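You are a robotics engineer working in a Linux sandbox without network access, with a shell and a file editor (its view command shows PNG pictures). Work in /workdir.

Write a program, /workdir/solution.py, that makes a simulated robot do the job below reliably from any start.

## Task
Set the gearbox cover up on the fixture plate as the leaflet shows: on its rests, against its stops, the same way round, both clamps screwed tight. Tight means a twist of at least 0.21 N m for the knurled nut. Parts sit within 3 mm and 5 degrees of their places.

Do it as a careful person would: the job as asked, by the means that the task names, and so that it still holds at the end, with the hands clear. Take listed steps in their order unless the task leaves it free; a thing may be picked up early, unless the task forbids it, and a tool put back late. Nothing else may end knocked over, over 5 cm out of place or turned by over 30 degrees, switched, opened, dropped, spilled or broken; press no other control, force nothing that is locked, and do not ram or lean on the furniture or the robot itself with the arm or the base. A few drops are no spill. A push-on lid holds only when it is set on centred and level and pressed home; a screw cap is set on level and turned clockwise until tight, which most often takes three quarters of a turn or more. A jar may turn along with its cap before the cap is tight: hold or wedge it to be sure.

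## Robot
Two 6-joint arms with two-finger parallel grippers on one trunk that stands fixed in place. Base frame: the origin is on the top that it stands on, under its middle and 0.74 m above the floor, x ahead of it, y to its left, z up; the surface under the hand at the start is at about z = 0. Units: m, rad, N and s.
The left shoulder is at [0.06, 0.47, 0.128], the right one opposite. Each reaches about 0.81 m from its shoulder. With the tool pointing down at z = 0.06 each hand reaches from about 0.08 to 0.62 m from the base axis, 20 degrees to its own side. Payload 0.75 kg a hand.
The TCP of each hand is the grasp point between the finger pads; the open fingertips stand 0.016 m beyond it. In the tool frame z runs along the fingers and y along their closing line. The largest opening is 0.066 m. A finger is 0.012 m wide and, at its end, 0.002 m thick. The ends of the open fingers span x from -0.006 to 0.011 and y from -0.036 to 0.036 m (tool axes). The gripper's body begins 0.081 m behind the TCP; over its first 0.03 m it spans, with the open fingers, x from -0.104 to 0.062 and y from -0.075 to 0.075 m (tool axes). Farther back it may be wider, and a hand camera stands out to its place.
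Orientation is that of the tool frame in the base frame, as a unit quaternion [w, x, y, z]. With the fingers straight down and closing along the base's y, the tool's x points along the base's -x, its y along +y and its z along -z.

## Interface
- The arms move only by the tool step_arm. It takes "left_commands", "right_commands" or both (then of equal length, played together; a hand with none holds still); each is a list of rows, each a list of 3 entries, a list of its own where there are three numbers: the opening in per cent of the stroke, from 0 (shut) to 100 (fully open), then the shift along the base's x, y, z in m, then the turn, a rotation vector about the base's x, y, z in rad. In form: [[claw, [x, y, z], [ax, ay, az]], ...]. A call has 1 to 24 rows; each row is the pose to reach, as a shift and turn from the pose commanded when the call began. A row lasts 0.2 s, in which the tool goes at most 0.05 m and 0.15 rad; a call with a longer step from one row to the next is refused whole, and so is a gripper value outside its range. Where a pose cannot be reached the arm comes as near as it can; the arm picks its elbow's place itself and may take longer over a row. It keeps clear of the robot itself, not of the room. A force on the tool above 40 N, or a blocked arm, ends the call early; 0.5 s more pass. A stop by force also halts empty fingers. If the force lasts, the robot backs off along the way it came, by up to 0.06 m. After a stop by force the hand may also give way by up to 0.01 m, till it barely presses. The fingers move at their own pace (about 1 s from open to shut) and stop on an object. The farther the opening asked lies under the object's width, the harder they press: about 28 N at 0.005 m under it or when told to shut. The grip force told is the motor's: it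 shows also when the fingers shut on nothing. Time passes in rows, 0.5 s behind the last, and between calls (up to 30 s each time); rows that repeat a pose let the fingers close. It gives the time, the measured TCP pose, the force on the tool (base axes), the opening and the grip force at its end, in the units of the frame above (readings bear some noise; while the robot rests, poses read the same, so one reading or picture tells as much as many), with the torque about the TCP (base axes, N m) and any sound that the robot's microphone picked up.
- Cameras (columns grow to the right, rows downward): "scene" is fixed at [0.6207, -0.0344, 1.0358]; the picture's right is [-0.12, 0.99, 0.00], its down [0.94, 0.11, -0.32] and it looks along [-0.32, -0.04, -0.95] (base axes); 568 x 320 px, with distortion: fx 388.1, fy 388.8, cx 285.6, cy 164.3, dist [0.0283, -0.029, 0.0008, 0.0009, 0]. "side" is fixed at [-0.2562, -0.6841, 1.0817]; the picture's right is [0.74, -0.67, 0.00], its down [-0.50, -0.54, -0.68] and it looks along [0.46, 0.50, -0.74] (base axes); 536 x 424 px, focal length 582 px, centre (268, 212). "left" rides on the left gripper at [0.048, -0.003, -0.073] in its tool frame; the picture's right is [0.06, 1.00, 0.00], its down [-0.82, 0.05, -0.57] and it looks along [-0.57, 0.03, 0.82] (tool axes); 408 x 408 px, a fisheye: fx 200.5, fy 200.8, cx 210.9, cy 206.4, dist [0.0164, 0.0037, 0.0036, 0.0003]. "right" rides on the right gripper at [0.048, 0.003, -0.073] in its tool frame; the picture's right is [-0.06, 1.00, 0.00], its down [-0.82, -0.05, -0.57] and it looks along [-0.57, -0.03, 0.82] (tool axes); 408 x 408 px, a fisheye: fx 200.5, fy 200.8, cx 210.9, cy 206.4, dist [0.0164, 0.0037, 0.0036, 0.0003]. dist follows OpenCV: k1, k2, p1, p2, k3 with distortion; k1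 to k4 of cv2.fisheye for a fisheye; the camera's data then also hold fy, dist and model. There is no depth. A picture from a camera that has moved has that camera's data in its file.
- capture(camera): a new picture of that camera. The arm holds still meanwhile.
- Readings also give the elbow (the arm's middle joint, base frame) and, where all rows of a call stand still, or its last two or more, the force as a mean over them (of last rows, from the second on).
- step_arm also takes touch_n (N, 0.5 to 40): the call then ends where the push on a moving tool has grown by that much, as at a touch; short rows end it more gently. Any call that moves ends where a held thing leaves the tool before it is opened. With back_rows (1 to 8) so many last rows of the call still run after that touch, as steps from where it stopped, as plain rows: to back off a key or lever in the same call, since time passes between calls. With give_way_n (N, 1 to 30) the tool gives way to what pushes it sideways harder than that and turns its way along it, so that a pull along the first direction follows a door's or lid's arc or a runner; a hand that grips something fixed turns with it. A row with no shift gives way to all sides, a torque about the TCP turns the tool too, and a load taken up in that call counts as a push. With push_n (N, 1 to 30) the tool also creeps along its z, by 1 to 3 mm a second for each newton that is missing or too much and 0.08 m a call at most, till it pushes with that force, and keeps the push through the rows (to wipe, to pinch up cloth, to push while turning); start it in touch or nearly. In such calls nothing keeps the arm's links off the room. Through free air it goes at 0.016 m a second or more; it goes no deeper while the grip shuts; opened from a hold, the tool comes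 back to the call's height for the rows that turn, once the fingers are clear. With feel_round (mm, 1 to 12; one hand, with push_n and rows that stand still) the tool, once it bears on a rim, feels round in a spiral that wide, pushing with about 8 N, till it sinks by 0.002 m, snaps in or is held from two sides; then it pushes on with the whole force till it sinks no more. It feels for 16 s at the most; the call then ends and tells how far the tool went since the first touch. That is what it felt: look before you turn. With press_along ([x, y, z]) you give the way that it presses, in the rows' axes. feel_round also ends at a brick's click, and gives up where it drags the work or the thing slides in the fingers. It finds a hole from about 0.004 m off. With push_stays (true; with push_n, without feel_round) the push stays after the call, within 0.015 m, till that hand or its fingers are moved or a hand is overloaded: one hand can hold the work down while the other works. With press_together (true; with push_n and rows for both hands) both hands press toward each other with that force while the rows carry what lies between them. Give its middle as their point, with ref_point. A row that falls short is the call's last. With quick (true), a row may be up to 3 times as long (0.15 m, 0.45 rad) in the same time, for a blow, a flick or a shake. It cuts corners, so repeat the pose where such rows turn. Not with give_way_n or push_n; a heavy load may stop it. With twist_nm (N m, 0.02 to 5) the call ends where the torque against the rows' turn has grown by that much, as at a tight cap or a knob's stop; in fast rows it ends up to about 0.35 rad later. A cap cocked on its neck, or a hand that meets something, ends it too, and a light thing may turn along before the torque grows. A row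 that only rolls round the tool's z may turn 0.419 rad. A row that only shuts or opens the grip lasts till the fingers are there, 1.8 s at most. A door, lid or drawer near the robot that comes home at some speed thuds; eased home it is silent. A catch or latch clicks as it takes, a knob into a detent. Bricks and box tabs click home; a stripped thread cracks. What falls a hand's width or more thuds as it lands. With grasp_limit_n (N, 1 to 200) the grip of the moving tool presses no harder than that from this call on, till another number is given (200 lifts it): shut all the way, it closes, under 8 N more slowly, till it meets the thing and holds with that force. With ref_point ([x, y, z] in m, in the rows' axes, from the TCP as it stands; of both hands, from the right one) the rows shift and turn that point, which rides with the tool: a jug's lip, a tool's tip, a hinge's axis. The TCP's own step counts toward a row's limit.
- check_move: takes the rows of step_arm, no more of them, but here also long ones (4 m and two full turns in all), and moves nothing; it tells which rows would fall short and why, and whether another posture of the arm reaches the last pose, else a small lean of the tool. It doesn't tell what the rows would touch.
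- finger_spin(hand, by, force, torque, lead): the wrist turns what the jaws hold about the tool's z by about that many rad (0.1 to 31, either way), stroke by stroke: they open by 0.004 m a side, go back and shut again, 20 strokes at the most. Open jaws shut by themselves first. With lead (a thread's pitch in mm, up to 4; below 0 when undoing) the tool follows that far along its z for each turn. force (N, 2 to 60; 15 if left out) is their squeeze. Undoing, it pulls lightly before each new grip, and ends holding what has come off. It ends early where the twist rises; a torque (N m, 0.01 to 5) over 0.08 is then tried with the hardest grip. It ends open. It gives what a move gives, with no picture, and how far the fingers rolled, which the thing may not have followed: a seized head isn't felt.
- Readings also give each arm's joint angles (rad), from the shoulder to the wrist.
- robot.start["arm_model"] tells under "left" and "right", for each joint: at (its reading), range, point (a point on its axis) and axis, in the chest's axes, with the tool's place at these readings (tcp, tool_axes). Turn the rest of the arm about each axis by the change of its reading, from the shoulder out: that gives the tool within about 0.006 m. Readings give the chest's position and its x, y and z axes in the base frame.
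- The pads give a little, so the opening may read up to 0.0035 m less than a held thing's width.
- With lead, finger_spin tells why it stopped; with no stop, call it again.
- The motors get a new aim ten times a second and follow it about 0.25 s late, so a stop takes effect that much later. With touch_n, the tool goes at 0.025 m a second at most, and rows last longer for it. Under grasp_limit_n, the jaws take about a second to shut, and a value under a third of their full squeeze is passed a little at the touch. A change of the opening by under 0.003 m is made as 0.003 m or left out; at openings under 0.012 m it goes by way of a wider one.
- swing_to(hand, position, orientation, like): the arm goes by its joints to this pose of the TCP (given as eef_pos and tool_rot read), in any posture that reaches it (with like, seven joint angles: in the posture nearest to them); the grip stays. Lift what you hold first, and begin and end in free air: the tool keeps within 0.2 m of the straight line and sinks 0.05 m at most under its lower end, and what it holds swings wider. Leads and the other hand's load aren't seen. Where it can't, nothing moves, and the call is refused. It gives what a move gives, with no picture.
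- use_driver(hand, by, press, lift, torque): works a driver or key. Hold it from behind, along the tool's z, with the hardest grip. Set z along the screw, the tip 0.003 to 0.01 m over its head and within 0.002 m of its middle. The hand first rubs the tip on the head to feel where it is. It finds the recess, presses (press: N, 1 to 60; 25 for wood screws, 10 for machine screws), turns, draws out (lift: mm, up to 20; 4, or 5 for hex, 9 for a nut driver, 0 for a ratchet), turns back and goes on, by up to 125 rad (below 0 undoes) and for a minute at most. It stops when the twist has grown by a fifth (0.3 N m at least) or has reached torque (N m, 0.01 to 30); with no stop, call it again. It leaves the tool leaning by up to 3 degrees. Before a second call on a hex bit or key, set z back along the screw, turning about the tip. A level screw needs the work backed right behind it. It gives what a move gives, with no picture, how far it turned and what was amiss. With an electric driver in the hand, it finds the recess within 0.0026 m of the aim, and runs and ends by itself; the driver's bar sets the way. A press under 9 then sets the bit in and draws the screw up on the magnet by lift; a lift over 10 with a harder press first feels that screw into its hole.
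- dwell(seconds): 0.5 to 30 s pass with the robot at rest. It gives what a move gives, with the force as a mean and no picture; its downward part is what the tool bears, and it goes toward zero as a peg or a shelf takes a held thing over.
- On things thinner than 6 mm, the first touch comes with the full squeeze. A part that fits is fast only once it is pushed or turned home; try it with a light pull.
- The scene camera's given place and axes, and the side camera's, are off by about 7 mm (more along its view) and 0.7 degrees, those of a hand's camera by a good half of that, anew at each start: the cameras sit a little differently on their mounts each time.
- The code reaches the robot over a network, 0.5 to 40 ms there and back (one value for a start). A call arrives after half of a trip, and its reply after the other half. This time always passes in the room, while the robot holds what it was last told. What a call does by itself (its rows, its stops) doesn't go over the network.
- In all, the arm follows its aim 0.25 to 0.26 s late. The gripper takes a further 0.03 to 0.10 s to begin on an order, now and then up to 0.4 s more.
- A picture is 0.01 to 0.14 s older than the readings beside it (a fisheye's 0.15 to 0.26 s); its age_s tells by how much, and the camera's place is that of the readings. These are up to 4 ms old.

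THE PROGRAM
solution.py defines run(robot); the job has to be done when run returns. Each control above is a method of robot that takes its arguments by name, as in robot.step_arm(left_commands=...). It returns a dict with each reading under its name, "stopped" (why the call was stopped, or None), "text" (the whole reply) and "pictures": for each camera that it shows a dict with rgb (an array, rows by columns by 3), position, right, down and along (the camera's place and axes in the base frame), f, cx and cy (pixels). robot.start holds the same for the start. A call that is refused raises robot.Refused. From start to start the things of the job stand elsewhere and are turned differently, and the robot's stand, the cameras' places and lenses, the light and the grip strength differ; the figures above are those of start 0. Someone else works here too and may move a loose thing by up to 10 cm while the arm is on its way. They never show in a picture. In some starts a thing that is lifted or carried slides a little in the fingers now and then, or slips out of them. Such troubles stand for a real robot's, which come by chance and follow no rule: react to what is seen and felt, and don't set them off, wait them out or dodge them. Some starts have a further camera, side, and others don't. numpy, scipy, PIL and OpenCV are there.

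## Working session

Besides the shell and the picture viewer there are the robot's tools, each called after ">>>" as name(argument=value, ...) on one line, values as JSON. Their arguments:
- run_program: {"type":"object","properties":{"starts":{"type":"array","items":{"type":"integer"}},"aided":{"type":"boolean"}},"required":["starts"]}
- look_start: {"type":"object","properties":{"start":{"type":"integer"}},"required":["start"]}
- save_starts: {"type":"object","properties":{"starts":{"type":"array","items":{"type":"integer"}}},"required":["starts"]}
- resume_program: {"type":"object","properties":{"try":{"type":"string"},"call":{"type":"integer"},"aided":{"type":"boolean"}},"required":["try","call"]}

Start 0 reads:
clock: 0.0
left_eef_pos: [0.331, 0.1249, 0.2339]
left_tool_rot: [-0.003, 0.001, 1.0, 0.005]
left_contact_force: [0.8, 0.0, -1.1]
left_moment: [0.0, -0.03, 0.0]
left_width: 0.0661
left_gripper_force: 0.1
left_joint angles: [0.904, 0.293, 0.0, 1.159, 0.0, 1.702, 0.902]
left_elbow: [0.1491, 0.357, 0.3979]
right_eef_pos: [0.3178, -0.157, 0.2353]
right_tool_rot: [-0.003, -0.001, 1.0, -0.004]
right_contact_force: [-0.5, 1.2, 0.7]
right_moment: [0.0, -0.04, 0.02]
right_width: 0.0661
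right_gripper_force: 0.1
right_joint angles: [0.881, 0.166, 0.0, 1.335, 0.002, 1.649, 0.88]
right_elbow: [0.129, -0.3871, 0.4142]
chest position: [0.0001, -0.0001, 0.1282]
chest axes: [[1.0, -0.0002, 0.0], [0.0002, 1.0, 0.0], [0.0, 0.0, 1.0]]
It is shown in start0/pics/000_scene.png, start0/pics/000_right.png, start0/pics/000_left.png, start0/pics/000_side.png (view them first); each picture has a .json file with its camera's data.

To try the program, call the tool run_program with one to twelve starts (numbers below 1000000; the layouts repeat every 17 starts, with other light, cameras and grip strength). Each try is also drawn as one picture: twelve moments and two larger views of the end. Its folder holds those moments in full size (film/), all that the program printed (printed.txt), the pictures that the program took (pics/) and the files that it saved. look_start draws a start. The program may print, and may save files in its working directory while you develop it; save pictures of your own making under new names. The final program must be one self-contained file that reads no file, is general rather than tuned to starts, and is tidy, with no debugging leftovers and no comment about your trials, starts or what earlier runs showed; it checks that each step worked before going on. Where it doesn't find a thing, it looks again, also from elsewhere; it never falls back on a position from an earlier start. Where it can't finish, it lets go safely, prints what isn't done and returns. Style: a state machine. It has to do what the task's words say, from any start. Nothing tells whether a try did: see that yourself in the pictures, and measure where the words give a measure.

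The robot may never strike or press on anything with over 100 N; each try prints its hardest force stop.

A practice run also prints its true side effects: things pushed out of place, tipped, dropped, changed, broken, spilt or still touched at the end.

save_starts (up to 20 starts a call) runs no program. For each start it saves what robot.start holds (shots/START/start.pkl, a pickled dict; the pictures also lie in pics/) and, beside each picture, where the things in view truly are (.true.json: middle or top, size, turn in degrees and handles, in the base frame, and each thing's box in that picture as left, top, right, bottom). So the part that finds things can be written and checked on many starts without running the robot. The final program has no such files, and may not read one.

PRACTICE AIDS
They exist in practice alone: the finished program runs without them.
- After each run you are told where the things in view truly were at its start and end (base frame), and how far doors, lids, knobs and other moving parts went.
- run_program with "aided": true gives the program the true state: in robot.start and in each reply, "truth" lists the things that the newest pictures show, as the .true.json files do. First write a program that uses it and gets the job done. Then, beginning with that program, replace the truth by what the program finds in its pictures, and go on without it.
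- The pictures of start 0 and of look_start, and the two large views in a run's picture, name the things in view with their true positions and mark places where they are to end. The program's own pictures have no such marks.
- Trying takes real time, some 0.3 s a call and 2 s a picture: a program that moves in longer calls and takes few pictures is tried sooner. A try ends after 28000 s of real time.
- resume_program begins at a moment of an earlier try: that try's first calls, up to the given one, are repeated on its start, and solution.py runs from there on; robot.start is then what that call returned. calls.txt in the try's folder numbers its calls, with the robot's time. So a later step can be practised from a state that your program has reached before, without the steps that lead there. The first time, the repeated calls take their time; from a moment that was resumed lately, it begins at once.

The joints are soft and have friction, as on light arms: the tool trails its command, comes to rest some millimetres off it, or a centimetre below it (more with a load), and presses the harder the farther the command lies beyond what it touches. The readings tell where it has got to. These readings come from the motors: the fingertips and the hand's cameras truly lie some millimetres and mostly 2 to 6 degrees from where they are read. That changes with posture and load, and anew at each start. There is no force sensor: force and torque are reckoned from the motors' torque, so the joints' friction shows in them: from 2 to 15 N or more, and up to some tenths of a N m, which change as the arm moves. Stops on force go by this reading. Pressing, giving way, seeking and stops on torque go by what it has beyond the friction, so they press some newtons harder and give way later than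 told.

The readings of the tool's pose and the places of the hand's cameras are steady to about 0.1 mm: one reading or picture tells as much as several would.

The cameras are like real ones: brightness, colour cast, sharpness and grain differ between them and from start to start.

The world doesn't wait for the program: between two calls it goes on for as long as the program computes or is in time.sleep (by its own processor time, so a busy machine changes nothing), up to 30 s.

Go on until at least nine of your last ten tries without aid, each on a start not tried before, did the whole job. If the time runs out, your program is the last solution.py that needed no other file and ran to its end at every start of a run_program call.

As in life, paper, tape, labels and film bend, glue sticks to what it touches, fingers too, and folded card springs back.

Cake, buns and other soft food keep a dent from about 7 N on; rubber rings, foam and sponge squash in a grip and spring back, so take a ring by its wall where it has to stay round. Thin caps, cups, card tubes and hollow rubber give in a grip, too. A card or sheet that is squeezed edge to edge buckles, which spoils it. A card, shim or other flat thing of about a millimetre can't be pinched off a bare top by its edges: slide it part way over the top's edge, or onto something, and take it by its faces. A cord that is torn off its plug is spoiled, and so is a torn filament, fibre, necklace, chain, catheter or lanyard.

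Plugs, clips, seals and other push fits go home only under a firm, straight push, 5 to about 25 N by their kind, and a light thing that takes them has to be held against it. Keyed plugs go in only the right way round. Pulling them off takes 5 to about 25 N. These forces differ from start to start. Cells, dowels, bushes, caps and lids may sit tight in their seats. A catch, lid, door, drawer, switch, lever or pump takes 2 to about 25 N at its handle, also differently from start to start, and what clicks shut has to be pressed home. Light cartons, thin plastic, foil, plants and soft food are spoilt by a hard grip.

```bash
cd /workdir; ls -laR . | head -50; for f in start0/pics/*.json; do echo $f; cat $f; echo; done; nproc; free -g; python3 -V; pip list 2>/dev/null
```

```text
.:
total 16
drwxr-xr-x  4 agent agent 4096 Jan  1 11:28 .
drwxr-xr-x 22 root  root  4096 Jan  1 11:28 ..
drwxr-xr-x  2 agent agent 4096 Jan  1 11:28 pics
drwxr-xr-x  3 agent agent 4096 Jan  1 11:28 start0

./pics:
total 8
drwxr-xr-x 2 agent agent 4096 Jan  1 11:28 .
drwxr-xr-x 4 agent agent 4096 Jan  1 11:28 ..

./start0:
total 12
drwxr-xr-x 3 agent agent 4096 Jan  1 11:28 .
drwxr-xr-x 4 agent agent 4096 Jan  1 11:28 ..
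drwxr-xr-x 2 agent agent 4096 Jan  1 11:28 pics

./start0/pics:
total 1256
drwxr-xr-x 2 agent agent   4096 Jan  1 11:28 .
drwxr-xr-x 3 agent agent   4096 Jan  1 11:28 ..
-rw-r--r-- 1 agent agent    271 Jan  1  1970 000_left.json
-rw-r--r-- 1 agent agent 234523 Jan  1  1970 000_left.png
-rw-r--r-- 1 agent agent    276 Jan  1  1970 000_right.json
-rw-r--r-- 1 agent agent 236591 Jan  1  1970 000_right.png
-rw-r--r-- 1 agent agent    272 Jan  1  1970 000_scene.json
-rw-r--r-- 1 agent agent 343805 Jan  1  1970 000_scene.png
-rw-r--r-- 1 agent agent    200 Jan  1  1970 000_side.json
-rw-r--r-- 1 agent agent 441711 Jan  1  1970 000_side.png
start0/pics/000_left.json
{"position": [0.2837, 0.1222, 0.3063], "right": [-0.0585, 0.9983, 0.01], "down": [0.8211, 0.0424, 0.5692], "along": [0.5678, 0.0415, -0.8221], "f": 200.5, "cx": 210.9, "cy": 206.4, "fy": 200.8, "dist": [0.0164, 0.0037, 0.0036, 0.0003], "model": "fisheye", "age_s": 0.202}
start0/pics/000_right.json
{"position": [0.2701, -0.1532, 0.3083], "right": [0.0576, 0.9983, -0.0068], "down": [0.8199, -0.0434, 0.5709], "along": [0.5696, -0.0385, -0.8211], "f": 200.5, "cx": 210.9, "cy": 206.4, "fy": 200.8, "dist": [0.0164, 0.0037, 0.0036, 0.0003], "model": "fisheye", "age_s": 0.209}
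start0/pics/000_scene.json
{"position": [0.6207, -0.0344, 1.0358], "right": [-0.1207, 0.9927, 0.0], "down": [0.94, 0.1143, -0.3214], "along": [-0.319, -0.0388, -0.947], "f": 388.1, "cx": 285.6, "cy": 164.3, "fy": 388.8, "dist": [0.0283, -0.029, 0.0008, 0.0009, 0], "model": "radial", "age_s": 0.044}
start0/pics/000_side.json
{"position": [-0.2562, -0.6841, 1.0817], "right": [0.7393, -0.6734, 0.0], "down": [-0.4957, -0.5442, -0.6769], "along": [0.4558, 0.5004, -0.7361], "f": 582.5, "cx": 268.0, "cy": 212.0, "age_s": 0.024}
2
               total        used        free      shared  buff/cache   available
Mem:               3           0           3           0           0           3
Swap:              0           0           0
Python 3.13.15
```

View /workdir/start0/pics/000_scene.png

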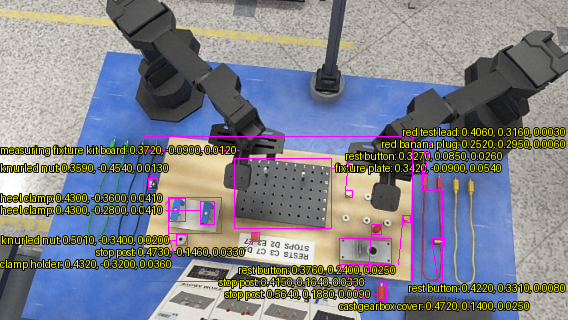

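View /workdir/start0/pics/000_right.png

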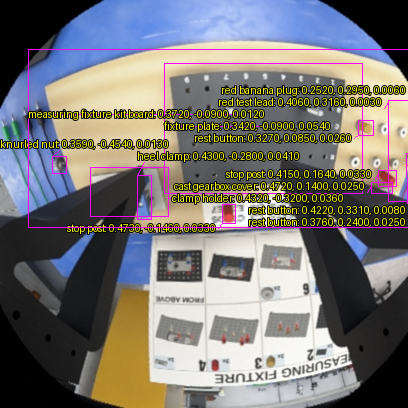

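View /workdir/start0/pics/000_left.png

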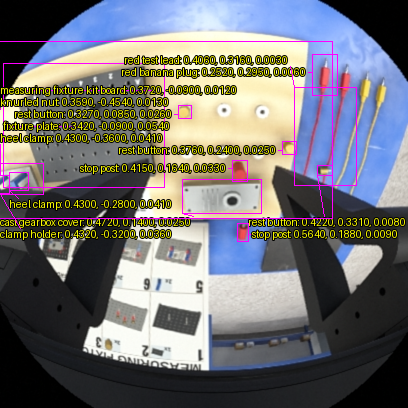

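View /workdir/start0/pics/000_side.png

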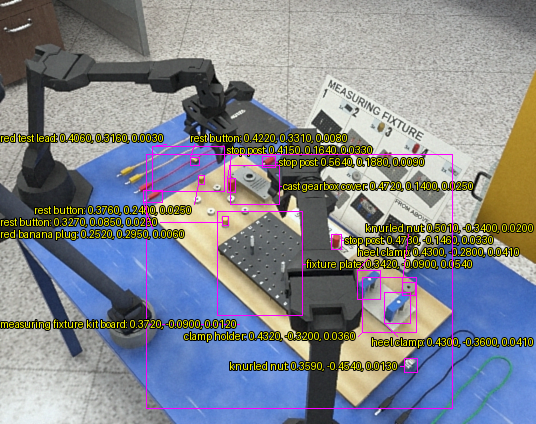

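>>> save_starts(starts=[0,1,2,3,4,5,6,7,8,9,10,11,12,13,14,15,16])

```text
shots/0: start.pkl, pics/000_scene.true.json, pics/000_right.true.json, pics/000_left.true.json, pics/000_side.true.json
shots/1: start.pkl, pics/000_scene.true.json, pics/000_right.true.json, pics/000_left.true.json, pics/000_side.true.json
shots/2: start.pkl, pics/000_scene.true.json, pics/000_right.true.json, pics/000_left.true.json, pics/000_side.true.json
shots/3: start.pkl, pics/000_scene.true.json, pics/000_right.true.json, pics/000_left.true.json, pics/000_side.true.json
shots/4: start.pkl, pics/000_scene.true.json, pics/000_right.true.json, pics/000_left.true.json, pics/000_side.true.json
shots/5: start.pkl, pics/000_scene.true.json, pics/000_right.true.json, pics/000_left.true.json, pics/000_side.true.json
shots/6: start.pkl, pics/000_scene.true.json, pics/000_right.true.json, pics/000_left.true.json, pics/000_side.true.json
shots/7: start.pkl, pics/000_scene.true.json, pics/000_right.true.json, pics/000_left.true.json, pics/000_side.true.json
shots/8: start.pkl, pics/000_scene.true.json, pics/000_right.true.json, pics/000_left.true.json, pics/000_side.true.json
shots/9: start.pkl, pics/000_scene.true.json, pics/000_right.true.json, pics/000_left.true.json, pics/000_side.true.json
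shots/10: start.pkl, pics/000_scene.true.json, pics/000_right.true.json, pics/000_left.true.json, pics/000_side.true.json
shots/11: start.pkl, pics/000_scene.true.json, pics/000_right.true.json, pics/000_left.true.json, pics/000_side.true.json
shots/12: start.pkl, pics/000_scene.true.json, pics/000_right.true.json, pics/000_left.true.json, pics/000_side.true.json
shots/13: start.pkl, pics/000_scene.true.json, pics/000_right.true.json, pics/000_left.true.json, pics/000_side.true.json
shots/14: start.pkl, pics/000_scene.true.json, pics/000_right.true.json, pics/000_left.true.json, pics/000_side.true.json
shots/15: start.pkl, pics/000_scene.true.json, pics/000_right.true.json, pics/000_left.true.json, pics/000_side.true.json
shots/16: start.pkl, pics/000_scene.true.json, pics/000_right.true.json, pics/000_left.true.json, pics/000_side.true.json
```

```bash
cd /workdir; mkdir -p v; cat > up.py <<'E'
import sys,cv2
# up.py out scale file [x0 y0 x1 y1]
out,s,f=sys.argv[1],float(sys.argv[2]),sys.argv[3]
im=cv2.imread(f)
if len(sys.argv)>4:
    x0,y0,x1,y1=map(int,sys.argv[4:8]); im=im[y0:y1,x0:x1]
if len(sys.argv)>8: im=im[::-1,::-1]
cv2.imwrite(out,cv2.resize(im,None,fx=s,fy=s,interpolation=cv2.INTER_CUBIC))
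E
python3 up.py v/a.png 3 shots/0/pics/000_scene.png; python3 up.py v/b.png 3 shots/0/pics/000_right.png 0 0 408 408 1; python3 up.py v/c.png 3 shots/0/pics/000_left.png 0 0 408 408 1; python3 up.py v/d.png 3 shots/0/pics/000_side.png
```

```text
(no output)
```

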